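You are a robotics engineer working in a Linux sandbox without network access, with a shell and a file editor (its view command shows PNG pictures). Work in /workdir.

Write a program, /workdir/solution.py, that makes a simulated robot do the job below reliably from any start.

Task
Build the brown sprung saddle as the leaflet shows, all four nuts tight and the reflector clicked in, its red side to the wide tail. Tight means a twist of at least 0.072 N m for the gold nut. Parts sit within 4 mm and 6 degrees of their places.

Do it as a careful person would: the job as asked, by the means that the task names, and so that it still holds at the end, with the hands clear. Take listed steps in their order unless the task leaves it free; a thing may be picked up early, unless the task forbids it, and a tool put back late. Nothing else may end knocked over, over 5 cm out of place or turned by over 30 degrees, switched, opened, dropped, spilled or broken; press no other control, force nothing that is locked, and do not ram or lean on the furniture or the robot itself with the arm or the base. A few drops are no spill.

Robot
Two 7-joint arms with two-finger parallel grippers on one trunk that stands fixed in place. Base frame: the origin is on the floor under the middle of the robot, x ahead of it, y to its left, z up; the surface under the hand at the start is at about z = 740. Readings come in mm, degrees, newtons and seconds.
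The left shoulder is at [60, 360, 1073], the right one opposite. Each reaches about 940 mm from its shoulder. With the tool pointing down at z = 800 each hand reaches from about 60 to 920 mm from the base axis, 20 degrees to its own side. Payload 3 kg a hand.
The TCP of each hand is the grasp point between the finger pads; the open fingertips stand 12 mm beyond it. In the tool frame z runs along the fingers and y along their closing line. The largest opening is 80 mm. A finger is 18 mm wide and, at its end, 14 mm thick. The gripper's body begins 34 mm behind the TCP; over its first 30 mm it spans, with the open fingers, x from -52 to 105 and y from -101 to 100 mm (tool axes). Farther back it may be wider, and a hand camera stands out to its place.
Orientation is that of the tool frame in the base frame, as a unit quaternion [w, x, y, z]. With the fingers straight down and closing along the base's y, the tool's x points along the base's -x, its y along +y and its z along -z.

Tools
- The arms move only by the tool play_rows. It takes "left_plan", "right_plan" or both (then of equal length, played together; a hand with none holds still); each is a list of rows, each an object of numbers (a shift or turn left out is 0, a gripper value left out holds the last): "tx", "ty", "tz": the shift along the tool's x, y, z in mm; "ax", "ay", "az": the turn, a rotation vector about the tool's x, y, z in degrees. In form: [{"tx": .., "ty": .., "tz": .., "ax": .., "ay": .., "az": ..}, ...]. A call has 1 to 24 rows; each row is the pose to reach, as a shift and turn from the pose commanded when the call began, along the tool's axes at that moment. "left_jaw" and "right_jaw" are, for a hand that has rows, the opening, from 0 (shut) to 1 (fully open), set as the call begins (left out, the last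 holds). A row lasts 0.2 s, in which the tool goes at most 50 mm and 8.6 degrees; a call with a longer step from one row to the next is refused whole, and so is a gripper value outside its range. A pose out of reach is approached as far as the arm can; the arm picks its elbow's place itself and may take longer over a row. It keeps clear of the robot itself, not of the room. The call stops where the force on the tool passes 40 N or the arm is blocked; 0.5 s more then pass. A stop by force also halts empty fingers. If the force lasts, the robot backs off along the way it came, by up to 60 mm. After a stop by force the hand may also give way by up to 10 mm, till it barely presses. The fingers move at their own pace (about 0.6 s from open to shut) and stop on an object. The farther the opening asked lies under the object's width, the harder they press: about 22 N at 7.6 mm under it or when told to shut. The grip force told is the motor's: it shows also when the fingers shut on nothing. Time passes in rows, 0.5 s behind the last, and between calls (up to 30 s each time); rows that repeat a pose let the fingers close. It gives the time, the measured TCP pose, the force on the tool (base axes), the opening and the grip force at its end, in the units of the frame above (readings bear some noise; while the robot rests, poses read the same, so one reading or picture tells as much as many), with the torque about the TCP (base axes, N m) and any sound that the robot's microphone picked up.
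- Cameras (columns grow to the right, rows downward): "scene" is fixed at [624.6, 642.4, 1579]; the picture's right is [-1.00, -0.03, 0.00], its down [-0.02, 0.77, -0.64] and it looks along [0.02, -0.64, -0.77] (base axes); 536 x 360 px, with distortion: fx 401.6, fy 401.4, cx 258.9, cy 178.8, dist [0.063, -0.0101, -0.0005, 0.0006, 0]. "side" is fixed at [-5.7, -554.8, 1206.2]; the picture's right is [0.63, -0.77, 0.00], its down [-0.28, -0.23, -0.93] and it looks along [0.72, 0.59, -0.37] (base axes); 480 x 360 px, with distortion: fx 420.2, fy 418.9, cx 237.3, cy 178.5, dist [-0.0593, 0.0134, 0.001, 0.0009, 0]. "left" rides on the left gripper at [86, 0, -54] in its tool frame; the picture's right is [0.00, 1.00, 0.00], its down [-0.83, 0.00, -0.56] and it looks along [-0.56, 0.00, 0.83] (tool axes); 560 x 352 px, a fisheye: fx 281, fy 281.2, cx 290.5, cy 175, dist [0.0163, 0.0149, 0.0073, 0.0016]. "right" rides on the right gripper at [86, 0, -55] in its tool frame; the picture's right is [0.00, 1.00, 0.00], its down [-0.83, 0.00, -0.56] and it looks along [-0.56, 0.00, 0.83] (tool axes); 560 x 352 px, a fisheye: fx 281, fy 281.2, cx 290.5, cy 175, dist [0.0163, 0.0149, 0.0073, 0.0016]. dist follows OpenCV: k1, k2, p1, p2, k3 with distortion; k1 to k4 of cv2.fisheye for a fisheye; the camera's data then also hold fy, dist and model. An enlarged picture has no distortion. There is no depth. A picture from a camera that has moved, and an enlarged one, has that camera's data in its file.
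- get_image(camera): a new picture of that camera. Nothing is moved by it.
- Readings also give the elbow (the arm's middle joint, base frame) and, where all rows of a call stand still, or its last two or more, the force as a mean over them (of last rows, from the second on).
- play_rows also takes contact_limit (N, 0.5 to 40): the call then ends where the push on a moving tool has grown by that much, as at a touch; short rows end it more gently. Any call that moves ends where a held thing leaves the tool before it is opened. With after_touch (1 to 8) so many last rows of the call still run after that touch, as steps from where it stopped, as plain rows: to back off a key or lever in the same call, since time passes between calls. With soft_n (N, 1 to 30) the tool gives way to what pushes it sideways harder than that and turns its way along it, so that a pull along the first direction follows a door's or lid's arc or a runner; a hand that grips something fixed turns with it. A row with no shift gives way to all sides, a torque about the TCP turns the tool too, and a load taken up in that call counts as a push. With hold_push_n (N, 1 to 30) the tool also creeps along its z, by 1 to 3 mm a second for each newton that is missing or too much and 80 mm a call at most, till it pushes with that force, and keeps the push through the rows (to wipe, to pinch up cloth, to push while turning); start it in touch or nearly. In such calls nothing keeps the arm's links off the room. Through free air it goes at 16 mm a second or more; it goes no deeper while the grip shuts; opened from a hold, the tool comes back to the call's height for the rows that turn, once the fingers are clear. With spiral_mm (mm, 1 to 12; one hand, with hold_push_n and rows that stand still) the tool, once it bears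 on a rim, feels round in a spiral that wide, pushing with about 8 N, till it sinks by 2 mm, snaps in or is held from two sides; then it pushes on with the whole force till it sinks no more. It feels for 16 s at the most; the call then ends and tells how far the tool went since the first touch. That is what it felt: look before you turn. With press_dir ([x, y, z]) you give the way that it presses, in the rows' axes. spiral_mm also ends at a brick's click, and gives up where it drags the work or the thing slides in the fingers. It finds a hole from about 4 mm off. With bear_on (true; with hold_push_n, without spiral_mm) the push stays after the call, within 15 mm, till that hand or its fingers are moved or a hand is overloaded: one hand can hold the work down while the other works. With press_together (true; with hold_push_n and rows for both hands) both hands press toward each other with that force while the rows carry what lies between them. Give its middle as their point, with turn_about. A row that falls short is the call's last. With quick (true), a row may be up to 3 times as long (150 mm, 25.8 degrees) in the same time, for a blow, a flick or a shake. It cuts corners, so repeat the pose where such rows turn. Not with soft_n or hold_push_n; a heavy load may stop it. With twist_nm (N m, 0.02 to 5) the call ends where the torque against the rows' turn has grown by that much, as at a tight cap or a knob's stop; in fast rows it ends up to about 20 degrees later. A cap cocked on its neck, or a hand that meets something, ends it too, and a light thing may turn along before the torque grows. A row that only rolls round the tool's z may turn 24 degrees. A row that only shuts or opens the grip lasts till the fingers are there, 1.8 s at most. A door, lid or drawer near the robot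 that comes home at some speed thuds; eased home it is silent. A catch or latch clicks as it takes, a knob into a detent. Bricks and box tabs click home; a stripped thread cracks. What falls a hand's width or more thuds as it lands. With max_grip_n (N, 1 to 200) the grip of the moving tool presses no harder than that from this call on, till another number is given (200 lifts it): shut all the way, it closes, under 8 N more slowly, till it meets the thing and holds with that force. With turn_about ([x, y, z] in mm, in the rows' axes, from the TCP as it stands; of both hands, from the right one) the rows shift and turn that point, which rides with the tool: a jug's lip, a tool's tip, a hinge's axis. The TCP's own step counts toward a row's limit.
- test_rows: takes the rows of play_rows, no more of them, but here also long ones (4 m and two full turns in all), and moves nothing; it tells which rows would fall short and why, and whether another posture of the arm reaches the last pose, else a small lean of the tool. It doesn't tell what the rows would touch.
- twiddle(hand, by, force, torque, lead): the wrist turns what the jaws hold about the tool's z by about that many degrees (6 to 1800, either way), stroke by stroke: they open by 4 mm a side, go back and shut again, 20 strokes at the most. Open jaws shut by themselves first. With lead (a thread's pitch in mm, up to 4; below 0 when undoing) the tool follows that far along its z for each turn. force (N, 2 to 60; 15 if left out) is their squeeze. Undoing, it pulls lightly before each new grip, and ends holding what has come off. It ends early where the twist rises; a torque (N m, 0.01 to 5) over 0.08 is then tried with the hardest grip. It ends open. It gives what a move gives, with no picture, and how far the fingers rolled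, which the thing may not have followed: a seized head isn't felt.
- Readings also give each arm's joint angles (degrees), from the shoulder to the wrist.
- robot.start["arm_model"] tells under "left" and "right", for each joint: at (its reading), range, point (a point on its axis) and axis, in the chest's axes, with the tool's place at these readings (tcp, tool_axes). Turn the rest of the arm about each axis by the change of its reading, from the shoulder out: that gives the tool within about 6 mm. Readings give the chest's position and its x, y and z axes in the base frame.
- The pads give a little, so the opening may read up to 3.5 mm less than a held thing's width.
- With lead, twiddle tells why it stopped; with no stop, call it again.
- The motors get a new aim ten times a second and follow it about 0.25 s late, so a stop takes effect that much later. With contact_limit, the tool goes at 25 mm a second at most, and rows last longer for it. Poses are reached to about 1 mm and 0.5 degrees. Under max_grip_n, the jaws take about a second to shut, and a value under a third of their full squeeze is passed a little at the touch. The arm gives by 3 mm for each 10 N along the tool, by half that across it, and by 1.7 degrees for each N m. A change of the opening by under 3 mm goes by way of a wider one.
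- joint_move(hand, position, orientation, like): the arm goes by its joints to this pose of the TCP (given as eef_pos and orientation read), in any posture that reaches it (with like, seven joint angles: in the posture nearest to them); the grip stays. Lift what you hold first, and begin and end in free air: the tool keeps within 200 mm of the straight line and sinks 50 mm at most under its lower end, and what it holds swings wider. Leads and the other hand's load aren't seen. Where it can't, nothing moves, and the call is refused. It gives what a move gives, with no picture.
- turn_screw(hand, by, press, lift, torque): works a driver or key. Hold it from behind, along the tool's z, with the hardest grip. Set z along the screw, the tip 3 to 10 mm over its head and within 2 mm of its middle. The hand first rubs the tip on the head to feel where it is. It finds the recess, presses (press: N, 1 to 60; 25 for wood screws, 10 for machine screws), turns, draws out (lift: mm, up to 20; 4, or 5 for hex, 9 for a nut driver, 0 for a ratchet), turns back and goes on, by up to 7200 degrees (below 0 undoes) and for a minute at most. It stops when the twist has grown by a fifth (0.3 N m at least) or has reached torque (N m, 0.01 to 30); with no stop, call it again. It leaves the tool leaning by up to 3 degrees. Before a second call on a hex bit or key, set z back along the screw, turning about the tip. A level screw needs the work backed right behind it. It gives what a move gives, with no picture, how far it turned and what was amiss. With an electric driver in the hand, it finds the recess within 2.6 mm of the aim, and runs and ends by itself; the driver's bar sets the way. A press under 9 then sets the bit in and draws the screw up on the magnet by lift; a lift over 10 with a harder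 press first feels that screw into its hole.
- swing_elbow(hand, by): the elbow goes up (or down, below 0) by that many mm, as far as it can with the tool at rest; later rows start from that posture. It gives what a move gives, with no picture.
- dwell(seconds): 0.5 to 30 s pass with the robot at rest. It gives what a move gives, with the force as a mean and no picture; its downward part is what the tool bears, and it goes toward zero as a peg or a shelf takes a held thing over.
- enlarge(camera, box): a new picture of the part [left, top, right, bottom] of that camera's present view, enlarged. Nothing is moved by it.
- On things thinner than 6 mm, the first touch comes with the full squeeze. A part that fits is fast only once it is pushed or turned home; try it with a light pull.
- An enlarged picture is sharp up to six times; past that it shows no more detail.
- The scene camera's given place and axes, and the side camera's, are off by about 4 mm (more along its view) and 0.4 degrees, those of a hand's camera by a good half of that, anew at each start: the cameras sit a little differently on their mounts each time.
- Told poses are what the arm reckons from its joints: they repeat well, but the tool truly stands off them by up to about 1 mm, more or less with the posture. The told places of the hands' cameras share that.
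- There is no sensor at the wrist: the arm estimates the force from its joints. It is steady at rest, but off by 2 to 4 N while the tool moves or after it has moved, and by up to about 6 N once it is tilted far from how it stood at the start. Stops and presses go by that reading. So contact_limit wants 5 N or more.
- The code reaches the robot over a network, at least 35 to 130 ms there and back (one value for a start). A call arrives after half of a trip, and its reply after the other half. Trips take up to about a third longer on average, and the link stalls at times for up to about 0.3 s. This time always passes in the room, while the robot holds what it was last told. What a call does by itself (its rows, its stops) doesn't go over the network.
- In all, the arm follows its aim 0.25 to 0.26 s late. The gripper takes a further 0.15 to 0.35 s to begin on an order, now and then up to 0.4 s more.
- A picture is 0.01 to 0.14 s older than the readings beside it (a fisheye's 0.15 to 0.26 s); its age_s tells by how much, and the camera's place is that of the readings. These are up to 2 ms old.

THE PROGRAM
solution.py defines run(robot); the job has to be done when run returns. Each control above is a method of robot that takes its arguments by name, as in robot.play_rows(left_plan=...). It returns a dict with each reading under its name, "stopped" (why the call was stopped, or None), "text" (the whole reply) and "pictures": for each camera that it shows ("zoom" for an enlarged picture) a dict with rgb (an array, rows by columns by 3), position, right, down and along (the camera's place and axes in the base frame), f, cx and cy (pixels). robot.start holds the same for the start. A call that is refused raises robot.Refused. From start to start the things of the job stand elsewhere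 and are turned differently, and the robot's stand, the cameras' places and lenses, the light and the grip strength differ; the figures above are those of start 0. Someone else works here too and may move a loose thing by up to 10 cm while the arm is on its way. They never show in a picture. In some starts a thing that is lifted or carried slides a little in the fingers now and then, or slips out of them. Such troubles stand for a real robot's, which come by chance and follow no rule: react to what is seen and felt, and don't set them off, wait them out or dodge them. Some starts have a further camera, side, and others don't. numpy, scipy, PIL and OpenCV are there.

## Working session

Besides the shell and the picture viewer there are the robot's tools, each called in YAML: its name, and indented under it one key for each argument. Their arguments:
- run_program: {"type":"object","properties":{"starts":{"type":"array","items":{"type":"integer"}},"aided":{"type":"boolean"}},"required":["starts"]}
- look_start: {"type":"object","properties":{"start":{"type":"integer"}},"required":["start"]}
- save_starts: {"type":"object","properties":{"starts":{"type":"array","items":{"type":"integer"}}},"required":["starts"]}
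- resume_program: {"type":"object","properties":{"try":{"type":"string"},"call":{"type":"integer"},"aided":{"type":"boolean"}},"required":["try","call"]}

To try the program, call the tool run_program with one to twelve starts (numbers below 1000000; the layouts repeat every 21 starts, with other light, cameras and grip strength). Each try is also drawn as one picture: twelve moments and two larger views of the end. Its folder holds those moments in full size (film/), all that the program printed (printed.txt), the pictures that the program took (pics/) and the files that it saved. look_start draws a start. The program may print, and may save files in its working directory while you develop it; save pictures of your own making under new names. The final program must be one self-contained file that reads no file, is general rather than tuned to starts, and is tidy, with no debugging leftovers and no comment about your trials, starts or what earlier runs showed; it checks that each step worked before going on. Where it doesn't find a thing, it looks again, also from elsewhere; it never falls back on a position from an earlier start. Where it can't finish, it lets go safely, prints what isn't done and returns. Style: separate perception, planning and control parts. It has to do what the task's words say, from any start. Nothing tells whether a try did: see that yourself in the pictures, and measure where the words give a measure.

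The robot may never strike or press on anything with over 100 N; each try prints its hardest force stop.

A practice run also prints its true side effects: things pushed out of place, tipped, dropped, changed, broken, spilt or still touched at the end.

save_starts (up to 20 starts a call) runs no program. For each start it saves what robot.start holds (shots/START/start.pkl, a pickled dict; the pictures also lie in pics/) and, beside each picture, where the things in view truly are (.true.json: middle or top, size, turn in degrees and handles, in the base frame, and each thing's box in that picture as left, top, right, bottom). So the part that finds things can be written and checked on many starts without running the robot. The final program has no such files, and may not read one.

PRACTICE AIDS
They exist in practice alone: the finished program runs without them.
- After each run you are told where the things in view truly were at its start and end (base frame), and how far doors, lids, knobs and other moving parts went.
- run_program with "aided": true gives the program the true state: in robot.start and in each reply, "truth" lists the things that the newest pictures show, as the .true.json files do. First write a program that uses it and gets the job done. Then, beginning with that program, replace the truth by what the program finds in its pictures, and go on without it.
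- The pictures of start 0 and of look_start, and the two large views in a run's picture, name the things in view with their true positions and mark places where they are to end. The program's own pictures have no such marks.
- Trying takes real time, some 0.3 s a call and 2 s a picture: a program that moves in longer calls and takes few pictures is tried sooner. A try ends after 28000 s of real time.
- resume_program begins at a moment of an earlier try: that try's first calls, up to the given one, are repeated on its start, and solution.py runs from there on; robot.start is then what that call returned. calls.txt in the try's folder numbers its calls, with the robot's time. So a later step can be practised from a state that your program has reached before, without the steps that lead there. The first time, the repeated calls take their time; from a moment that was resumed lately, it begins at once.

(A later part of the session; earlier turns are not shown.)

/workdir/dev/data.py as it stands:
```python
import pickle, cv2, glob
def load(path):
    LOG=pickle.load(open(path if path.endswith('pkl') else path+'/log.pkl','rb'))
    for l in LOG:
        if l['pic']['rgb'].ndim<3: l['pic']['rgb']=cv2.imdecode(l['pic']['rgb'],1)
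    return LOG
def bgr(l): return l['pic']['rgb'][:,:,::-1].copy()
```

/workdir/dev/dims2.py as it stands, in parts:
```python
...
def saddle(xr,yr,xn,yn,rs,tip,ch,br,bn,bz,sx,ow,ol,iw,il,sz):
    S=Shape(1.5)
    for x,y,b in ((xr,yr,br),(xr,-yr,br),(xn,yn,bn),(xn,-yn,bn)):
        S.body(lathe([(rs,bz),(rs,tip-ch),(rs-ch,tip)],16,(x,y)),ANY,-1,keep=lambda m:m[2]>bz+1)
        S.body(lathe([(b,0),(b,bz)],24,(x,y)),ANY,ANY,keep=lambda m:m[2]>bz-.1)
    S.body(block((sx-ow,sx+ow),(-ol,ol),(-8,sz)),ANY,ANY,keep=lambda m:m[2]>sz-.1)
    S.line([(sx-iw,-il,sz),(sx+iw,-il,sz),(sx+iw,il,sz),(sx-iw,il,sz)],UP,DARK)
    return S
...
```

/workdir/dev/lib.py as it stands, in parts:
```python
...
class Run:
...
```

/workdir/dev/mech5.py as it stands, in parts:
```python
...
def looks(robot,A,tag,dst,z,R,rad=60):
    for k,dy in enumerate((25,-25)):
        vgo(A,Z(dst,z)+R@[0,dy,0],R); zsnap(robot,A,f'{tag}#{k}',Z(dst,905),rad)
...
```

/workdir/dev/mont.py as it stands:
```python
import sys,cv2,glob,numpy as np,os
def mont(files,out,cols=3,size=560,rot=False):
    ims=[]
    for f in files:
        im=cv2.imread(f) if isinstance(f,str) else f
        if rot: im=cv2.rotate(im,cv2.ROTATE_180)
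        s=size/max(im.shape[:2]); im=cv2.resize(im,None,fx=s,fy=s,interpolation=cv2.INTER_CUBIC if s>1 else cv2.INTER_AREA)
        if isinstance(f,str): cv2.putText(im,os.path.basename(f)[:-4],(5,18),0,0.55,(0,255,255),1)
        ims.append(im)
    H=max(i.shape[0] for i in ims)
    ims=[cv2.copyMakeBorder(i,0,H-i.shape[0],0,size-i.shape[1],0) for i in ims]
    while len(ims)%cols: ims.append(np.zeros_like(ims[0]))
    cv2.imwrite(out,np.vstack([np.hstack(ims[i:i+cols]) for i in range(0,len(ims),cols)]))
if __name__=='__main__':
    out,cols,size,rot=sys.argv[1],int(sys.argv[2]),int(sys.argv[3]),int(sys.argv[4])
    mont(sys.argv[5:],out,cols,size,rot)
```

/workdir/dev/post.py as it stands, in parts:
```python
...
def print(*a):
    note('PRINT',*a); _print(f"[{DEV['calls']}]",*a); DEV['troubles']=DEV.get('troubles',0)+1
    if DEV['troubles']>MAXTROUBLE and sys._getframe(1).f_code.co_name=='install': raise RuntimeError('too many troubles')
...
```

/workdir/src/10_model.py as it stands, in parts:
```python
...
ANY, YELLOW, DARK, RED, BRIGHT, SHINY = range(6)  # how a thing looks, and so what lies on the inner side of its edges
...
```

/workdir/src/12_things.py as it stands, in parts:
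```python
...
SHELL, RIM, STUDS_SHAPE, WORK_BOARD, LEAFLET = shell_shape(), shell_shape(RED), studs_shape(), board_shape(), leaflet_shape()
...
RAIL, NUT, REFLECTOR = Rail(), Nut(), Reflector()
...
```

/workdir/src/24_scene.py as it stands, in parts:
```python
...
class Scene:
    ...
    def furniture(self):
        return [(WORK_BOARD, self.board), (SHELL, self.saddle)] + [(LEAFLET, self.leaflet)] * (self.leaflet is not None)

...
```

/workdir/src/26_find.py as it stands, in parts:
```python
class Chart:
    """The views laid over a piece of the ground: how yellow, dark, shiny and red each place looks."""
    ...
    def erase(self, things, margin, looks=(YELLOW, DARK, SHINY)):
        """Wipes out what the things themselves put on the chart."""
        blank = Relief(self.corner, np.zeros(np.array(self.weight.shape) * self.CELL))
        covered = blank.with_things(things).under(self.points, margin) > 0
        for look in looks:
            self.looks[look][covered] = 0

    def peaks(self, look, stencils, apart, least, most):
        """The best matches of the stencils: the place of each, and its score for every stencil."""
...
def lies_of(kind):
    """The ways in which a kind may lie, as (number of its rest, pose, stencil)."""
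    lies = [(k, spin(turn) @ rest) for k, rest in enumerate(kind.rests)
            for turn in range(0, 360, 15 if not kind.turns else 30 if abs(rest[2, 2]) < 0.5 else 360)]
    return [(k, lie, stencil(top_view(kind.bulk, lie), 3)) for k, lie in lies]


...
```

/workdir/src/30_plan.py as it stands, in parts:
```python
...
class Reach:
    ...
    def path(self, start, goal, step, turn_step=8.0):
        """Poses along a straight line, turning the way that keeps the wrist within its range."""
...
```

```bash
cd /workdir && cat src/44_job.py; cat dev/post.py dev/build.py
```

```text
class Builder(Crew):
    """Carries the leaflet's steps out."""

    def install(self, kind, seat):
        """Gets a part of this kind onto its seat, trying anew when something goes wrong; tells whether it did."""
        for _ in range(8):
            try:
                self.recover()
                part = self.scene.on(kind, seat) or self.bring(kind, seat)
                if kind is NUT:
                    self.tighten(part)
                return True
            except (Trouble, self.robot.Refused) as trouble:
                print(f"{kind.name}: {trouble}")
                if isinstance(trouble, Slip):
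                    self.scene.loose.append(self.scene.fallen(trouble.part))
        return False

    def recover(self):
        """Leaves both hands empty and clear of everything."""
        for arm in self.arms:
            self.withdraw(arm)
            if arm.held:
                self.put_down(arm, spare_places(self.scene, arm.held.kind, self.scene.relief()))

    def bring(self, kind, seat):
        for _ in range(3):
            part, pick = self.choose(kind, seat)
            self.pick_up(part, pick)
            if pick.spare is None:
                return self.set_on(pick.arm, seat)
            self.put_down(pick.arm, [pick.spare])
        raise Trouble("no grip suits its seat")

    def choose(self, kind, seat):
        """A loose part of this kind that has just been seen closely, and the way to pick it up."""
        scene, first_survey = self.scene, self.surveys
        for _ in range(12):
            least = kind.sure if self.surveys == first_survey else kind.doubtful
            picks = {part: plan_pick(self.arms, scene, part, seat, self.shunned) for part in scene.loose
                     if part.kind is kind and (part.support > least or not part.close)}
            costs = {part: pick.cost - 20 * part.support for part, pick in picks.items() if pick}
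            costs.update({part: NEVER + (part.kind is not kind) - part.support for part in scene.loose
                          if part not in costs and part.kind.look == kind.look and not part.close})
            if costs:
                likeliest = min(costs, key=costs.get)
                for part in self.inspect(likeliest, picks[likeliest].arm if picks.get(likeliest) else None):
                    pick = part.kind is kind and part.support > least and plan_pick(self.arms, scene, part, seat, self.shunned)
                    if pick:
                        return part, pick
            elif self.surveys < first_survey + 3:
                self.survey()
            else:
                break
        raise Trouble("none is to be found where a hand can take it")

    def pick_up(self, part, pick):
        arm, kind, scene = pick.arm, part.kind, self.scene
        self.travel(arm, arm.reach.pulled_in(aloft(arm, pick.tool, scene.relief()), 716), WIDEST, rest=2)
        view = arm.look(around(pick.at[:3, 3], kind.radius + 15))
        now = fit_part(kind, pick.at, [view], scene.screens(part), (1.5, 1.5, 0.3), 1, 1.5)
        if now.support < min(0.7 * part.support, 1.4 * kind.doubtful):
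            part.support, part.close = 0.0, False
            raise Trouble("it is no longer where it was")
        tool = shifted(pick.tool, (now.at - pick.at)[:3, 3])
        arm.play([raised(tool, arm.aim[2, 3] - tool[2, 3])], pick.width + GAPE)
        if not arm.ease(tool):
            arm.ease(tool)
        if arm.at[2, 3] > tool[2, 3] + 2:
            self.shunned.append(tool)
            raise Trouble("the fingers met something on their way down")
        arm.set_jaws(0)
        if not gripped(arm.width, pick.width):
            arm.set_jaws(pick.width + GAPE)
            self.shunned.append(tool)
            raise Trouble("the fingers did not close on it as they should")
        scene.loose.remove(part)
        arm.held = Part(kind, inverse(pick.grip))
        self.withdraw(arm)

    def let_go(self, arm):
        """Takes the push off the held part, opens the fingers and lifts them away; returns where the part was left."""
        at, arm.held = arm.at @ arm.held.at, None
        arm.play([raised(arm.aim, max(0.0, arm.at[2, 3] - arm.aim[2, 3]))], arm.width + GAPE - 1)
        return at

    def put_down(self, arm, places):
        """Sets the held part down at the first of the places that suits, or else as it is held."""
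        kind, relief = arm.held.kind, self.scene.relief()
        turns = ((place, plan_setting(arm, place, relief, any_turn)) for any_turn in (kind.turns, True) for place in places)
        place = next((place @ turn for place, turn in turns if turn is not None), None)
        if place is None:
            place = pose(places[0][:3, 3] if places else self.scene.fallen(Part(kind, arm.aim)).at[:3, 3],
                         (arm.aim @ arm.held.at)[:3, :3])
        tool = place @ inverse(arm.held.at)
        self.travel(arm, aloft(arm, tool, relief))
        if not arm.ease(raised(tool, -4)):
            arm.ease(raised(tool, -4))
        self.scene.loose.append(Part(kind, self.let_go(arm)))
        self.withdraw(arm)

    def line_up(self, arm, seat):
        """Looks at the held part and its seat together; returns the tool's pose that brings the one onto the other."""
        scene, kind = self.scene, arm.held.kind
        for _ in range(3):
            turn = plan_setting(arm, scene.saddle @ seat, scene.relief_for(seat), kind.turns, FIRST_STROKE if kind is NUT else 0)
            if turn is None:
                break
            planned = scene.saddle @ seat @ turn @ inverse(arm.held.at)
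            views = self.views_over(arm, planned, kind.entry + CRUISE, carry(scene.saddle, kind.landmarks(seat)))
            arm.held = fit_held(arm.held, [arm.own(view) for view in views])
            fit = fit_saddle(scene, views, 1.5, 0.7, 0.5)
            if fit.support > 0.25:
                scene.saddle = fit.at
            tool = seating_pose(arm.held, planned, scene.saddle @ seat)
            if (fit.support > 0.25 and arm.held.support > kind.doubtful and distance(tool, planned) < 6
                    and twist_between(tool, planned) < 6):
                return tool
        raise Trouble("it cannot be lined up with its seat")

    def set_on(self, arm, seat):
        """Lowers the held part onto its seat and leaves it there."""
        scene, kind = self.scene, arm.held.kind
        goal = pose((*seat[:2, 3], THREAD_START)) if kind is NUT else seat
        for _ in range(4):
            tool = self.line_up(arm, goal)
            arm.follow([raised(tool, arm.aim[2, 3] - tool[2, 3])])
            if self.lower(arm, tool):
                break
            arm.ease(raised(arm.aim, tool[2, 3] + kind.entry + 3 - arm.aim[2, 3]), 20)
            self.withdraw(arm)
        else:
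            raise Trouble("it does not go down onto its seat")
        if kind is NUT:
            return self.start_thread(arm, goal)
        part = Part(kind, inverse(scene.saddle) @ self.let_go(arm))
        scene.fitted.append(part)
        self.withdraw(arm)
        return self.confirm(arm, part, seat)

    @staticmethod
    def lower(arm, tool):
        """Presses the held part down to where the tool's pose puts it; tells whether it came there."""
        kind = arm.held.kind
        for force in kind.presses:
            arm.ease(raised(tool, -kind.overshoot), force)
            if arm.at[2, 3] - tool[2, 3] < kind.slack or "snap" in arm.heard:
                return True
        return False

    def confirm(self, arm, part, seat):
        """Makes sure that a part which has been let go sits on its seat."""
        scene, kind = self.scene, part.kind
        scene.fitted.remove(part)
        place = scene.saddle @ part.at
        arm.follow([arm.aim], WIDEST)
        seen = fit_part(kind, place, [arm.look(around(place[:3, 3], kind.radius + 15))], scene.screens(), (1, 1, 1.5), 1.5, 3)
        if not is_seated(seen, scene.saddle @ seat):
            scene.fitted.append(part)
            views = self.views_of(place[:3, 3], kind.radius + 40, arm)
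            scene.fitted.remove(part)
            scene.saddle = fit_saddle(scene, views, 1.5, 0.7, 0.5).at
            seen = max((fit_part(kind, raised(place, rise), views, scene.screens(), (2, 2, 3), 6, 10)
                        for rise in range(0, int(kind.entry) + 1, 7)), key=lambda part: part.support)
        if not is_seated(seen, scene.saddle @ seat):
            scene.loose.append(seen if seen.support > kind.doubtful else scene.fallen(seen))
            raise Trouble("it does not sit on its seat")
        part.at = seat
        scene.fitted.append(part)
        return part

    def start_thread(self, arm, goal):
        """Gives the held nut, which touches its stud, a first stroke and lets go of it."""
        scene = self.scene
        axis = arm.aim @ arm.held.at
        turn = spin(heading((inverse(scene.saddle) @ axis)[:3, 0]))
        arm.play([raised(arm.aim, -0.7)])
        turned = arm.screw(pose(axis[:3, 3]), FIRST_STROKE, 8, PITCH)
        nut = Part(NUT, goal @ turn @ screwed(turned), arm.held.support)
        self.let_go(arm)
        scene.fitted.append(nut)
        self.withdraw(arm)
        return nut

    def tighten(self, nut):
        """Runs a nut down its stud until a fresh grip can hardly turn it any more."""
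        scene = self.scene
        for _ in range(12):
            strokes = plan_strokes(self.arms, scene, nut, self.shunned)
            if strokes is None:
                raise Trouble("no hand can turn it")
            arm, place = strokes.arm, scene.saddle @ nut.at
            views = self.views_over(arm, place @ strokes.grip, 0, around(place[:3, 3], 22))
            seen = fit_part(NUT, place, views, scene.screens(nut), (1.5, 1.5, 0.8), 0.3, 6)
            if seen.support < 0.8 * NUT.doubtful:
                scene.fitted.remove(nut)
                scene.loose.append(scene.fallen(seen))
                raise Trouble("it has not stayed on its stud")
            off = (seen.at - place)[:3, 3]
            scene.saddle = shifted(scene.saddle, off * (1, 1, 0))
            nut.at = pose(nut.at[:3, 3] + UP * off[2] * (abs(off[2]) > 1.2)) @ spin(heading((inverse(scene.saddle) @ seen.at)[:3, 0]))
            turned, stopped = self.run_strokes(nut, strokes, pose(seen.at[:3, 3]) @ spin(heading(seen.at[:3, 0])))
            if stopped and turned < 20:
                if nut.at[2, 3] < NUT_SEAT + 1.2:
                    return
                self.shunned.append(place @ strokes.grip)
        raise Trouble("it does not come tight")

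    def run_strokes(self, nut, strokes, axis):
        """One run of strokes on a nut; tells how far it turned, and whether its twist stopped the hand."""
        arm, start, turned, stopped = strokes.arm, axis @ strokes.grip, 0.0, False
        brisk = 18 if strokes.upright else 8
        arm.follow([raised(start, arm.aim[2, 3] - start[2, 3])], NUT_GAPE + 2)
        if arm.ease(start) or arm.ease(start):
            while not stopped and turned < strokes.total:
                if turned and arm.screw(axis, -strokes.sweep, brisk, opening=NUT_GAPE) != -strokes.sweep:
                    break
                arm.set_jaws(0)
                if not gripped(arm.width, NUT.widths[0]):
                    break
                left = nut.at[2, 3] - NUT_SEAT
                step, twist = (4, 0.2) if left < 0.1 else (7.5, 0.2) if left < 0.9 else (brisk, 0.35)
                got = arm.screw(axis, strokes.sweep, step, PITCH, twist_nm=twist)
                nut.at = nut.at @ screwed(got)
                turned, stopped = turned + got, got < strokes.sweep
            arm.set_jaws(NUT_GAPE)
        if not turned and not stopped:
            self.shunned.append(start)
        self.withdraw(arm)
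        return turned, stopped

    def finish(self):
        """Lets go of whatever is still held, and takes both hands clear."""
        for step in [self.recover] * (self.scene is not None) + [functools.partial(self.park, arm) for arm in self.arms]:
            try:
                step()
            except (Trouble, self.robot.Refused) as trouble:
                print(f"clearing the hands: {trouble}")


def run(robot):
    builder = Builder(robot)
    steps = [(kind, seat) for kind in KINDS for seat in kind.seats]
    try:
        builder.find_work()
        while steps and builder.install(*steps[0]):
            steps.pop(0)
    except (Trouble, robot.Refused) as trouble:
        print(trouble)
    builder.finish()
    print("Not done: " + ", ".join(kind.name for kind, _ in steps) if steps else "The saddle is built.")
import pickle,time,sys,traceback,base64,zlib
np.set_printoptions(precision=1,suppress=True,linewidth=200)
DEV=dict(calls=0,t=0.,truth=[],log=[],moves=[],text=[],depth=0,checks={})
NAMES={'wide coil spring':WIDE_SPRING,'slim coil spring':SLIM_SPRING,'large spring cap':LARGE_CAP,'small spring cap':SMALL_CAP,'rail frame':RAIL,'gold nut':NUT,'tail reflector':REFLECTOR}
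def note(*a): DEV['text'].append(f"[{DEV['calls']} {DEV['t']:.0f}s] "+' '.join(map(str,a)))
_print=print
def print(*a):
    note('PRINT',*a); _print(f"[{DEV['calls']}]",*a); DEV['troubles']=DEV.get('troubles',0)+1
    if DEV['troubles']>MAXTROUBLE and sys._getframe(1).f_code.co_name=='install': raise RuntimeError('too many troubles')
MAXTROUBLE=5
_hs=hand_shape
def hand_shape(o):
    s=_hs(o); _HANDS[id(s)]=o; return s
class Spy:
    def __init__(s,r): s._r=r; s.start=r.start; s.Refused=r.Refused
    def __getattr__(s,name):
        def call(**kw):
            r=getattr(s._r,name)(**kw)
            if DEV['calls']>1500: raise RuntimeError('too many calls')
            DEV['calls']+=1; DEV['t']=r.get('time',DEV['t'])
            if r.get('truth') and name in('enlarge','get_image'): DEV['truth']=r['truth']
            extra=[l for l in r['text'].split('\n') if not l.startswith(('stops so far','left_','right_','chest','time')) and 'joints allow a turn' not in l] if name=='play_rows' else []
            if r.get('stopped') or extra: note('    reply',[e[:150] for e in extra],r.get('stopped') if r.get('stopped') not in extra else '',{k:v for k,v in kw.items() if 'plan' not in k})
            DEV['moves'].append((DEV['calls'],name,{k:(v[-1],len(v)) if 'plan' in k else v for k,v in kw.items()},{k:v for k,v in r.items() if k not in('pictures','text','truth')}))
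            return r
        return call
def vs_truth(kind,at):
    T=[t for t in DEV['truth'] if NAMES.get(t['name']) is kind]
    if not T: return ''
    c=at[:3,3]+(at[:3,:3]@[-2.5,0,6] if kind is RAIL else 0); t=min(T,key=lambda t:np.linalg.norm(c-t['centre']))
    y=f" dyaw {wrapped(heading(at[:3,0])-t['yaw']-90,60 if kind is NUT else 360):.0f}" if kind in(RAIL,NUT,REFLECTOR) else ''
    return f" err {c-t['centre']} truetilt {t['tilt']}{y}"
def show(p,T=np.eye(4)): return f"{p.kind.name} {(T@p.at)[:3,3]} tilt {angle((T@p.at)[:3,2],UP):.0f} sup {p.support:.2f}{vs_truth(p.kind,T@p.at)}"
def tool_text(arm,T): return f"{arm.name} lean {angle(T[:3,2],-UP):.0f} turn {sum(arm.reach.turn(T)):.0f} str {arm.reach.stretch(T):.0f}"
def spy(name,say):
    f=globals()[name]
    def g(*a,**k):
        if DEV['depth']: return f(*a,**k)
        args=freeze(a); DEV['depth']+=1; t0=time.process_time()
        try: r=f(*a,**k)
        finally: DEV['depth']-=1
        DEV['log'].append(dict(f=name,by=sys._getframe(1).f_code.co_name,call=DEV['calls'],args=args,out=freeze(r),truth=DEV['truth']))
        note(f"#{len(DEV['log'])-1} {name}/{DEV['log'][-1]['by']} {time.process_time()-t0:.0f}s",say(r,*a)); return r
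    globals()[name]=g
def saddle_text(r,sc,*a):
    t=[t for t in DEV['truth'] if t['name']=='brown saddle']
    return f"moved {(r.at-sc.saddle)[:3,3]} {rotvec(r.at@inverse(sc.saddle))[2]:.1f} sup {r.support:.2f} n {r.count}"+(f" err {r.at[:3,3]-t[0]['centre']-[0,0,5]} yaw {rotvec(r.at)[2]:.1f}/{t[0]['yaw']+90}" if t else '')
spy('find_saddle',lambda r,*a:None if r is None else f"{r[:3,3]} {rotvec(r)}")
spy('find_leaflet',lambda r,*a:None if r is None else f"{r[:3,3]} {rotvec(r)}")
spy('find_mount',lambda r,*a:f"{(r.at-MOUNT)[:3,3]} sup {r.support:.2f}")
spy('spot_parts',lambda r,*a:''.join('\n        '+show(p) for p in r))
spy('polished',lambda r,p,*a:show(r)+f" moved {(r.at-p.at)[:3,3]}")
spy('fit_part',lambda r,k,g,*a:show(r)+f" moved {(r.at-g)[:3,3]}")
spy('fit_saddle',saddle_text)
spy('fit_held',lambda r,h,*a:f"moved {(r.at-h.at)[:3,3]} axis {rotvec(swing(h.at[:3,2],r.at[:3,2]))} "+show(r,DEV['arm'].at))
spy('plan_pick',lambda r,arms,sc,p,*a:f"{p.at[:3,3]} "+('NONE' if r is None else f"cost {r.cost:.1f} {tool_text(r.arm,r.tool)} griplean {angle(r.grip[:3,2],-UP):.0f} skew {twist_between(r.tool,r.at@r.grip):.0f} spare {r.spare is not None}"))
spy('plan_strokes',lambda r,arms,sc,n,*a:f"nut z {n.at[2,3]:.2f} "+('NONE' if r is None else f"sweep {r.sweep} cost {r.cost:.1f} {tool_text(r.arm,sc.saddle@n.at@r.grip)}"))
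if 'plan_drag' in globals(): spy('plan_drag',lambda r,*a:'NONE' if r is None else f"{tool_text(r.arm,r.start)} by {(r.end-r.start)[:3,3]} cost {r.cost:.1f}")
def after(cls,name,say):
    f=getattr(cls,name)
    def g(self,*a,**k):
        r=f(self,*a,**k); s=say(r,self,*a)
        if s: note('  ',s)
        return r
    setattr(cls,name,g)
_look=Arm.look
def look(self,*a,**k):
    DEV['arm']=self; aim=self.aim; v=_look(self,*a,**k); tool=v.frame@inverse(self.mount)
    DEV['moves'].append((DEV['calls'],'look',self.name,dict(aim=aim,tool=tool,at=self.at))); return v
Arm.look=look
def last(arm,key): return [m for m in DEV['moves'] if m[1]=='play_rows'][-1][3][arm.name+'_'+key]
after(Arm,'ease',lambda r,s,goal,*a:f"ease {r} short {(s.at-goal)[:3,3]} F {last(s,'contact_force')} w {s.width}")
after(Arm,'set_jaws',lambda r,s,o:f"jaws {s.width} grip {last(s,'grip_force')} F {last(s,'contact_force')} off {(s.at-s.aim)[:3,3]}" if o==0 else '')
after(Arm,'screw',lambda r,s,ax,by,step,*a:f"screw {by} step {step} got {r:.0f} T {last(s,'torque')[2]} F {last(s,'contact_force')} w {s.width} off {(s.at-s.aim)[:3,3]}" if by>0 or r!=by else '')
_install=Builder.install
def install(self,kind,seat):
    DEV['checks'][DEV['calls']]=freeze(dict(scene=self.scene,arms=self.arms,shunned=self.shunned,surveys=self.surveys))
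    note('=========',kind.name,seat[:3,3])
    if STOP_AT is not None and KINDS.index(kind)>=STOP_AT: return False
    return _install(self,kind,seat)
Builder.install=install
STOP_AT=None; RESUME=None; EXTRA=None
_find=Builder.find_work
def find_work(self):
    if RESUME is None: return _find(self)
    S=thaw(pickle.loads(zlib.decompress(base64.b64decode(RESUME))))
    for arm,old in zip(self.arms,S.pop('arms')): vars(arm).update(vars(old))
    vars(self).update(S)
    if EXTRA: EXTRA(self)
Builder.find_work=find_work
_run=run
def run(robot):
    if RESUME is not None:
        DEV['calls']=RESUME_CALL
        pics={n:robot.get_image(camera=n)['pictures'][n] for n in('left','right')}; DEV['calls']+=2
        robot.start['pictures']=pics; robot.start['arm_model']={n:{'point':[[60,y,0]]} for n,y in(('left',360),('right',-360))}
        robot.start.setdefault('chest position',[0,0,1073.])
    try: _run(Spy(robot))
    except Exception: note(traceback.format_exc()); _print(traceback.format_exc()[-700:])
    finally:
        open('dev.txt','w').write('\n'.join(DEV['text'])+'\n')
        pickle.dump(dict(log=DEV['log'],moves=DEV['moves'],pics=PICS,checks=DEV['checks']),open('log.pkl','wb'))
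        _print('calls',DEV['calls'],'time',DEV['t'])
"""build.py [dev] [stop=N] [resume=RUNDIR:CALL] [extra=FILE]"""
import sys,glob,pickle,base64,zlib
opt=dict((a.split('=')+[''])[:2] for a in sys.argv[1:])
s=''.join(open(f).read() for f in sorted(glob.glob('/workdir/src/*.py')))
if opt:
    s+='\n\n'+open('/workdir/dev/frozen.py').read()+open('/workdir/dev/post.py').read()
    if 'stop' in opt: s+=f"STOP_AT={opt['stop']}\n"
    if 'max' in opt: s+=f"MAXTROUBLE={opt['max']}\n"
    if 'resume' in opt:
        d,c=opt['resume'].split(':'); S=pickle.load(open(d+'/log.pkl','rb'))['checks'][int(c)]
        s+=f"RESUME={base64.b64encode(zlib.compress(pickle.dumps(S)))!r}\nRESUME_CALL={c}\n"
    if 'extra' in opt: s+=open(opt['extra']).read()
compile(s,'solution.py','exec')
open('/workdir/solution.py','w').write(s); print(len(s.split('\n')),'lines')
```

```bash
cd /workdir && cat dev/lib.py dev/plantest.py dev/spotall.py; grep -n "spot_parts/_chart" -A8 runs/016_start7/dev.txt | cut -c1-170 | tail -60
```

```text
import glob,sys,os
sys.path.insert(0,os.path.dirname(__file__))
for _f in sorted(glob.glob('/workdir/src/*.py')): exec(compile(open(_f).read(),_f,'exec'))
from mont import mont
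from data import load
np.set_printoptions(precision=2,suppress=True,linewidth=170)
def told(pic): return pose(pic['position'],np.c_[pic['right'],pic['down'],pic['along']])
def overlay(view,items,screens=(),scale=1):
    im=cv2.resize(view.rgb[:,:,::-1],None,fx=scale,fy=scale,interpolation=cv2.INTER_CUBIC)
    for shape,at in items:
        P,_,_,K=shape.contour(carry(inverse(at),view.eye))
        if not len(P): continue
        P=carry(at,P); s=view.sees(P,screens)
        for (u,v),k in zip((view.pixels(P[s])+.5)*scale-.5,K[s]):
            cv2.circle(im,(int(u*16),int(v*16)),14,[(0,255,0),(255,0,255),(0,255,255),(255,255,0),(0,0,255),(0,0,255)][k],-1,cv2.LINE_AA,4)
    return im
NAMES={'wide coil spring':WIDE_SPRING,'slim coil spring':SLIM_SPRING,'large spring cap':LARGE_CAP,'small spring cap':SMALL_CAP,'rail frame':RAIL,'gold nut':NUT,'tail reflector':REFLECTOR}
def judge(p,T,c=np.zeros(3)):
    at=p.at[:3,3]+(p.at[:3,:3]@[-2.5,0,6] if p.kind is RAIL else 0)
    T=[t for t in T if t['name'] in NAMES]
    t=min(T,key=lambda t:np.linalg.norm(at-t['centre'])); e=at-t['centre']; tilt=angle(p.at[:3,2],UP)
    if p.kind.look==SHINY: tilt=min(tilt,180-tilt)
    ok='FALSE' if np.linalg.norm(e)>15 else 'KIND' if NAMES[t['name']] is not p.kind else 'POSE' if np.linalg.norm(e)>3.5 or abs(tilt-(min(t['tilt'],180-t['tilt']) if p.kind.look==SHINY else t['tilt']))>8 else 'ok'
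    y=''
    if p.kind in (RAIL,REFLECTOR,NUT) and ok!='FALSE' and tilt<45:
        y=wrapped(heading(p.at[:3,0])-t['yaw']-90,60 if p.kind is NUT else 360); ok=ok if abs(y)<8 else 'YAW'; y=f'dyaw {y:.1f}'
    return ok,t,f"{ok:5s} {p.kind.name:11s} sup {p.support:.2f} sc {getattr(p,'score',0):.2f} at {(p.at[:3,3]-c).round()} "+('' if ok=='FALSE' else f"err {e.round(1)} tilt {tilt:.0f}/{t['tilt']} {y}")
import pickle
exec(open('/workdir/dev/frozen.py').read())
class Run:
    def __init__(s,d):
        d=glob.glob(f'/workdir/runs/{d}*')[0] if not os.path.isdir(d) else d
        vars(s).update(pickle.load(open(d+'/log.pkl','rb')))
    def __getitem__(s,k): return thaw(s.log[k],s.pics)
import sys; sys.path.insert(0,'dev')
from lib import *
import json,time,pickle
LY=90
class FakeArm:
    def __init__(s,name,side):
        s.name=name; s.reach=Reach(np.array([60,360*side,1073.])); s.aim=s.reach.parking; s.width=80; s.held=None; s.parked=True
def truth_scene(s):
    T=[]
    for f in glob.glob(f'shots/{s}/pics/*.true.json'):
        for t in json.load(open(f))['things']:
            if not any(t['name']==u['name'] and t['centre']==u['centre'] for u in T): T.append(t)
    c=np.array([t['centre'] for t in T if t['name']=='brown saddle'][0]); c[2]=830
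    try: L=pickle.load(open('dev/leaflets.pkl','rb'))
    except Exception: L={}
    if s not in L:
        S=pickle.load(open(f'shots/{s}/start.pkl','rb'))
        L[s]=find_leaflet([View(told(p),p) for k,p in S['pictures'].items() if k in('scene','side')],pose(c)); pickle.dump(L,open('dev/leaflets.pkl','wb'))
    sc=Scene(pose(c),L[s])
    for t in T:
        if t['name'] in NAMES:
            k=NAMES[t['name']]; at=pose(t['centre'])@spin(t['yaw']+90)
            if k is RAIL: at=at@pose((2.5,0,-6))
            p=Part(k,at); p.tilt=t['tilt']
            if t['tilt']>60: p.at=at@tipped(t['tilt']) if k is REFLECTOR else pose(t['centre'])@spin(t['yaw']+LY)@tipped(t['tilt'])
            elif t['tilt']>5:
                C=k.bulk.corners(); C=np.vstack([C,C*[.7,.7,1],C*[.4,.4,1]])
                def pen(a):
                    P=carry(pose(t['centre'],t['tilt']*np.array([np.cos(a),np.sin(a),0]))@spin(t['yaw']+90),C); return (np.maximum(sc.fixtures.under(P)+.5-P[:,2],0)**2).sum()
                a=min(np.radians(np.arange(0,360,3)),key=pen)
                p.at=pose(t['centre'],t['tilt']*np.array([np.cos(a),np.sin(a),0]))@spin(t['yaw']+90)
            sc.loose.append(p)
    return sc
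def describe(arm,tool):
    return f"lean {angle(tool[:3,2],-UP):.0f} turn {sum(arm.reach.turn(tool)):.0f} str {arm.reach.stretch(tool):.0f}"
if __name__=='__main__':
  for s in map(int,sys.argv[1:]):
    sc=truth_scene(s); arms=[FakeArm('left',1),FakeArm('right',-1)]
    print('== layout',s,sc.saddle[:2,3],len(sc.loose))
    for kind in KINDS:
        for seat in kind.seats:
            t0=time.time()
            picks=[(plan_pick(arms,sc,p,seat,[]),p) for p in sc.loose if p.kind is kind]
            dt=(time.time()-t0)/max(1,len(picks))
            ok=[x for x in picks if x[0]]
            if not ok:
                print('  NONE',kind.name,[(p.at[:3,3]-sc.saddle[:3,3],p.tilt) for _,p in picks])
                if picks: sc.loose.remove(picks[0][1])
                sc.fitted.append(Part(kind,seat)); continue
            pick,p=min(ok,key=lambda x:x[0].cost); arm=pick.arm
            for a in arms: a.parked=a is not arm
            v=plan_vantage(arm,p.at[:3,3],kind.radius+35,sc.relief())
            for again in range(3):
                if pick.spare is None: break
                print(f"  STAGE {kind.name} {arm.name} tilt {p.tilt} cost {pick.cost:.1f} [{describe(arm,pick.tool)}] skew {twist_between(pick.tool,pick.at@pick.grip):.0f} to {(pick.spare[:3,3]-sc.saddle[:3,3]).round()} axis {pick.spare[:3,2].round(1)} {dt:.1f}s")
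                p.at=pick.spare; pick=plan_pick(arms,sc,p,seat,[]); arm=pick.arm
            sc.loose.remove(p); arm.held=Part(kind,inverse(pick.grip)); arm.width=pick.width-1
            line=f"  {kind.name:11s} {arm.name:5s} tilt {p.tilt} cost {pick.cost:.1f} skew {twist_between(pick.tool,pick.at@pick.grip):.0f} vant {v[1]:.1f} [{describe(arm,pick.tool)}] {dt:.1f}s"
            goal=pose((*seat[:2,3],THREAD_START)) if kind is NUT else seat
            turn=plan_setting(arm,sc.saddle@goal,sc.relief_for(seat),kind.turns,120 if kind is NUT else 0)
            line+=' set NONE' if turn is None else f" set [{describe(arm,sc.saddle@goal@turn@pick.grip)}]"
            arm.held=None; part=Part(kind,seat); sc.fitted.append(part)
            if kind is NUT:
                for z in (70,65.5,63):
                    part.at=pose((*seat[:2,3],z))@spin(17); st=plan_strokes(arms,sc,part,[])
                    line+=' | NONE' if st is None else f" | {st.arm.name[0]} {st.sweep} l{angle(st.grip[:3,2],-UP):.0f} c{st.cost:.1f}"
            print(line)
"""spotall.py [only] [patch] : spot_parts on the recorded surveys, judged against the truth"""
import sys,time,collections; sys.path.insert(0,'dev')
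import lib
if len(sys.argv)>2 and __name__=='__main__': exec(open(sys.argv[2]).read(),vars(lib))
from lib import *
def old_sets(only):
    for f in sorted(glob.glob('runs/007*')):
        LOG=load(f+'/log.pkl'); mounts={}
        for h in('left','right'):
            mounts[h]=find_mount([View(MOUNT,l['pic']) for l in LOG if l['tag']=='fingers' and l['hand']==h]).at
        T=[]
        for l in LOG:
            l['view']=View(told(l['pic'])@inverse(MOUNT)@mounts[l['hand']],l['pic'],[(hand_shape(round(l['w'])),told(l['pic'])@inverse(MOUNT))])
            for t in l['truth'] or []:
                if not any(t['name']==u['name'] and np.linalg.norm(np.subtract(t['centre'],u['centre']))<8 for u in T): T.append(t)
        s=[t for t in T if t['name']=='brown saddle'][0]
        sc=Scene(pose(np.add(s['centre'],(0,0,5))),None)
        LF={1:(246,44,-7.6),2:(240,68,-1.8),15:(217,2,2.6)}[int(f.split('start')[1])]
        sc.leaflet=pose(sc.board[:3,3]+[LF[0],LF[1],-90],(0,0,LF[2]))
        yield f[5:],sc,[l['view'] for l in LOG if l['tag'] in('surveyAz','surveyBz')],sc.board[:3,3]+(20,0,0),(280,470),T,None
        G={}
        for l in LOG:
            if 'aim' in l: G.setdefault(l['tag'][:-2],[]).append(l)
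        for k,ls in G.items():
            if k.split('#')[0].endswith(only): yield f[5:]+k,sc,[l['view'] for l in ls],ls[0]['aim'],(85,85),T,ls[0]['aim']
def new_sets(runs):
    for run,ks in runs:
        R=Run(run)
        for k in ks:
            T=[]
            for m in R.log[max(0,k-1):k+1][::-1]+R.log[:5]+R.log[k:k+40]:
                for t in m['truth']:
                    if not any(t['name']==u['name'] and np.linalg.norm(np.subtract(t['centre'],u['centre']))<8 for u in T): T.append(t)
            a=R[k]['args']
            yield (f'{run}#{k}',*a[:4],T,a[2] if R.log[k]['by']=='inspect' else None)
SETS=[('015_start5',(5,10,17,33,41,60,62,63,64,65)),('015_start3',(5,9,22,29))]
if __name__=='__main__':
    only=sys.argv[1] if len(sys.argv)>1 else ''; only=only.strip('-')
    S=collections.defaultdict(list); cpu=0
    for name,sc,V,c,half,T,aim in itertools.chain(old_sets(only),new_sets(SETS)):
        if only: sc.missing=lambda kind:2*(kind.name.endswith(only))
        t0=time.process_time(); F=spot_parts(sc,V,c,half); cpu+=time.process_time()-t0
        for p in F:
            if aim is not None and np.linalg.norm(p.at[:3,3]-aim)<35: p=polished(p,V,sc.furniture()[1:])
            ok,t,txt=judge(p,T,sc.board[:3,3]); where='survey' if aim is None else 'close' if np.linalg.norm(p.at[:3,3]-aim)<35 else 'aside'
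            S[p.kind.name.split()[-1],where,ok].append(p.support)
            if ok!='ok' and (where=='close' or where=='survey' and ok!='FALSE'): print(name,where,txt)
    for k in sorted(S): print(k,len(S[k]),np.percentile(S[k],[0,25,50,75,100]).round(2))
    print('cpu',cpu)
542-[752 1430s] #246 plan_pick/choose 0s [ 803.8 -234.3  756.4] NONE
543-[752 1430s] #247 plan_pick/choose 0s [897.9 353.9 737.9] NONE
--
554:[777 1486s] #257 spot_parts/_chart 13s 
555-        nut [1006.3  356.7  756.2] tilt 9 sup 0.26 err [ 208.3  422.7 -136.8] truetilt 0 dyaw -2
556-        reflector [ 892.5 -123.1  760.7] tilt 20 sup 0.36 err [146.5 283.9 -11.3] truetilt 0 dyaw 75
557-        reflector [ 744.4 -405.1  770.2] tilt 1 sup 0.57 err [-1.6  1.9 -1.8] truetilt 0 dyaw -0
558-        reflector [886.8 345.9 755.5] tilt 14 sup 0.30 err [140.8 752.9 -16.5] truetilt 0 dyaw -15
559-        reflector [891.1 -87.2 766.1] tilt 22 sup 0.48 err [145.1 319.8  -5.9] truetilt 0 dyaw 75
560-        reflector [1009.1  336.3  750.6] tilt 20 sup 0.25 err [263.1 743.3 -21.4] truetilt 0 dyaw -12
561-[777 1486s] #258 plan_pick/choose 0s [ 803.8 -234.3  756.4] NONE
562-[777 1486s] #259 plan_pick/choose 0s [1006.3  356.7  756.2] NONE
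--
566:[799 1539s] #263 spot_parts/_chart 14s 
567-        nut [ 804.6 -234.2  755.3] tilt 9 sup 0.55 err [ 0.6  0.8 -0.7] truetilt 0 dyaw 5
568-        reflector [ 748.  -405.6  771.3] tilt 0 sup 0.66 err [ 2.   1.4 -0.7] truetilt 0 dyaw 0
569-        reflector [ 763.6 -205.2  824.2] tilt 6 sup 0.27 err [ 17.6 201.8  52.2] truetilt 0 dyaw 1
570-        reflector [927.4 338.5 756.5] tilt 10 sup 0.34 err [181.4 745.5 -15.5] truetilt 0 dyaw -25
571-        reflector [885.1 342.3 759.2] tilt 5 sup 0.45 err [139.1 749.3 -12.8] truetilt 0 dyaw -17
572-        reflector [ 874.4 -144.1  754.7] tilt 88 sup 0.39 err [128.4 262.9 -17.3] truetilt 0 dyaw -173
573-[799 1539s] #264 plan_pick/choose 0s [ 803.8 -234.3  756.4] NONE
574:[812 1571s] #265 spot_parts/_chart 12s 
575-        nut [ 806.8 -233.6  754.8] tilt 166 sup 0.62 err [ 2.8  1.4 -1.2] truetilt 0 dyaw -11
576-        nut [912.9 355.7 755.5] tilt 169 sup 0.28 err [ 114.9  421.7 -137.5] truetilt 0 dyaw -16
577-        nut [995.3 349.8 751. ] tilt 179 sup 0.31 err [ 197.3  415.8 -142. ] truetilt 0 dyaw 28
578-        reflector [ 775.4 -202.4  784.5] tilt 2 sup 0.27 err [ 29.4 204.6  12.5] truetilt 0 dyaw 4
579-        reflector [960.3 335.6 759. ] tilt 11 sup 0.38 err [214.3 742.6 -13. ] truetilt 0 dyaw -16
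580-        reflector [881.1 353.7 748.7] tilt 74 sup 0.27 err [135.1 760.7 -23.3] truetilt 0 dyaw 167
581-[812 1571s] #266 plan_pick/choose 0s [ 803.8 -234.3  756.4] NONE
582-[812 1571s] #267 plan_pick/choose 0s [912.9 355.7 755.5] NONE
--
593:[837 1629s] #277 spot_parts/_chart 15s 
594-        nut [1018.4  358.6  751.8] tilt 168 sup 0.26 err [ 220.4  424.6 -141.2] truetilt 0 dyaw -21
595-        nut [954.2 340.9 745.7] tilt 24 sup 0.29 err [ 156.2  406.9 -147.3] truetilt 0 dyaw 10
596-        reflector [ 892.  -120.1  762.3] tilt 24 sup 0.42 err [146.  286.9  -9.7] truetilt 0 dyaw 75
597-        reflector [ 746.1 -405.3  772. ] tilt 2 sup 0.66 err [ 0.1  1.7 -0. ] truetilt 0 dyaw -0
598-        reflector [886.  343.3 765.4] tilt 9 sup 0.36 err [140.  750.3  -6.6] truetilt 0 dyaw -16
599-        reflector [1010.1  343.   769.8] tilt 2 sup 0.31 err [264.1 750.   -2.2] truetilt 0 dyaw -12
600-        reflector [892.2 -86.  762.9] tilt 16 sup 0.43 err [146.2 321.   -9.1] truetilt 0 dyaw 75
601-[837 1629s] #278 plan_pick/choose 0s [ 803.8 -234.3  756.4] NONE
--
611:[863 1692s] #288 spot_parts/_chart 15s 
612-        nut [959.2 339.5 750.8] tilt 14 sup 0.27 err [ 161.2  405.5 -142.2] truetilt 0 dyaw 2
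613-        reflector [ 748.  -405.6  771. ] tilt 0 sup 0.66 err [ 2.   1.4 -1. ] truetilt 0 dyaw 0
614-        reflector [ 762.8 -204.5  772.4] tilt 12 sup 0.27 err [ 16.8 202.5   0.4] truetilt 0 dyaw -1
615-        reflector [901.8 344.1 755.3] tilt 9 sup 0.36 err [155.8 751.1 -16.7] truetilt 0 dyaw -16
616-        reflector [1011.8  338.1  761. ] tilt 13 sup 0.29 err [265.8 745.1 -11. ] truetilt 0 dyaw -16
617-[863 1692s] #289 plan_pick/choose 0s [ 803.8 -234.3  756.4] NONE
618-[863 1692s] #290 plan_pick/choose 0s [959.2 339.5 750.8] NONE
619-[868 1716s] #291 fit_part/refit 0s nut [959.9 339.6 752.1] tilt 14 sup 0.11 err [ 161.9  405.6 -140.9] truetilt 0 dyaw 5 moved [0.7 0.1 1.3]
--
622:[881 1738s] #294 spot_parts/_chart 11s 
623-        nut [ 806.8 -233.6  754.9] tilt 164 sup 0.62 err [ 2.8  1.4 -1.1] truetilt 0 dyaw -13
624-        nut [897.6 353.5 742. ] tilt 11 sup 0.25 err [  99.6  419.5 -151. ] truetilt 0 dyaw -5
625-        nut [914.3 357.  753.5] tilt 165 sup 0.28 err [ 116.3  423.  -139.5] truetilt 0 dyaw -10
626-        nut [1014.   363.   730.4] tilt 179 sup 0.32 err [ 216.   429.  -162.6] truetilt 0 dyaw 26
627-        nut [989.6 352.6 756.5] tilt 13 sup 0.25 err [ 191.6  418.6 -136.5] truetilt 0 dyaw 14
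628-        reflector [1010.3  334.8  768.9] tilt 13 sup 0.46 err [264.3 741.8  -3.1] truetilt 0 dyaw 2
629-        reflector [ 775.2 -202.7  784.7] tilt 3 sup 0.28 err [ 29.2 204.3  12.7] truetilt 0 dyaw 5
630-        reflector [942.9 341.4 748.4] tilt 17 sup 0.43 err [196.9 748.4 -23.6] truetilt 0 dyaw -32
```

```bash
cd /workdir && cat > dev/t_yellow.py <<'EOF'
import sys; sys.path.insert(0,'dev')
from lib import *
R=Run('016_start7')
ims=[]
for k in (257,263,265):
    a=R[k]['args']; scene,views,centre,half=a[:4]
    built=[(p.kind.bulk,scene.saddle@p.at) for p in scene.fitted]
    screens=scene.furniture()[1:]+built
    ch=Chart(views,scene.ground,centre,np.asarray(half),screens+[(WORK_BOARD,scene.board),(STUDS_SHAPE,scene.saddle)])
    ch.erase(built,6)
    im=np.dstack([ch.looks[DARK],ch.looks[YELLOW],np.maximum(ch.looks[YELLOW],0.3*(ch.weight==0))])
    im=(im*255).astype(np.uint8)[::-1,::-1].copy()
    pk=ch.peaks(YELLOW,[l[2] for l in lies_of(NUT)],16,0.05,12)
    print(k,[(p[:2].round().tolist(),round(float(s.max()),2)) for p,s in pk])
    ims.append(cv2.resize(im,None,fx=1.5,fy=1.5))
cv2.imwrite('view/y.png',np.vstack(ims))
V=R[257]['args'][1]
mont([v.rgb[:,:,::-1] for v in V],'view/y2.png',4,380)
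EOF
python3 dev/t_yellow.py
```

```text
257 [([880.0, 362.0], 0.62), ([1010.0, 362.0], 0.62), ([898.0, 362.0], 0.48), ([956.0, 340.0], 0.48), ([1026.0, 360.0], 0.47), ([974.0, 344.0], 0.44), ([914.0, 360.0], 0.41), ([802.0, -234.0], 0.4), ([954.0, 362.0], 0.38), ([930.0, 362.0], 0.38), ([990.0, 348.0], 0.27), ([938.0, 348.0], 0.15)]
263 [([1016.0, 362.0], 0.56), ([882.0, 360.0], 0.51), ([964.0, 342.0], 0.44), ([898.0, 362.0], 0.41), ([914.0, 360.0], 0.39), ([802.0, -234.0], 0.38), ([932.0, 362.0], 0.38), ([980.0, 348.0], 0.35), ([960.0, 364.0], 0.3), ([948.0, 340.0], 0.26), ([1000.0, 364.0], 0.18), ([1032.0, 364.0], 0.16)]
265 [([800.0, -238.0], 0.49), ([894.0, 364.0], 0.45), ([916.0, 362.0], 0.44), ([986.0, 350.0], 0.41), ([956.0, 340.0], 0.4), ([1018.0, 368.0], 0.38), ([972.0, 342.0], 0.33), ([936.0, 364.0], 0.32), ([932.0, 348.0], 0.31), ([890.0, 346.0], 0.3), ([972.0, 366.0], 0.21), ([952.0, 368.0], 0.21)]
```

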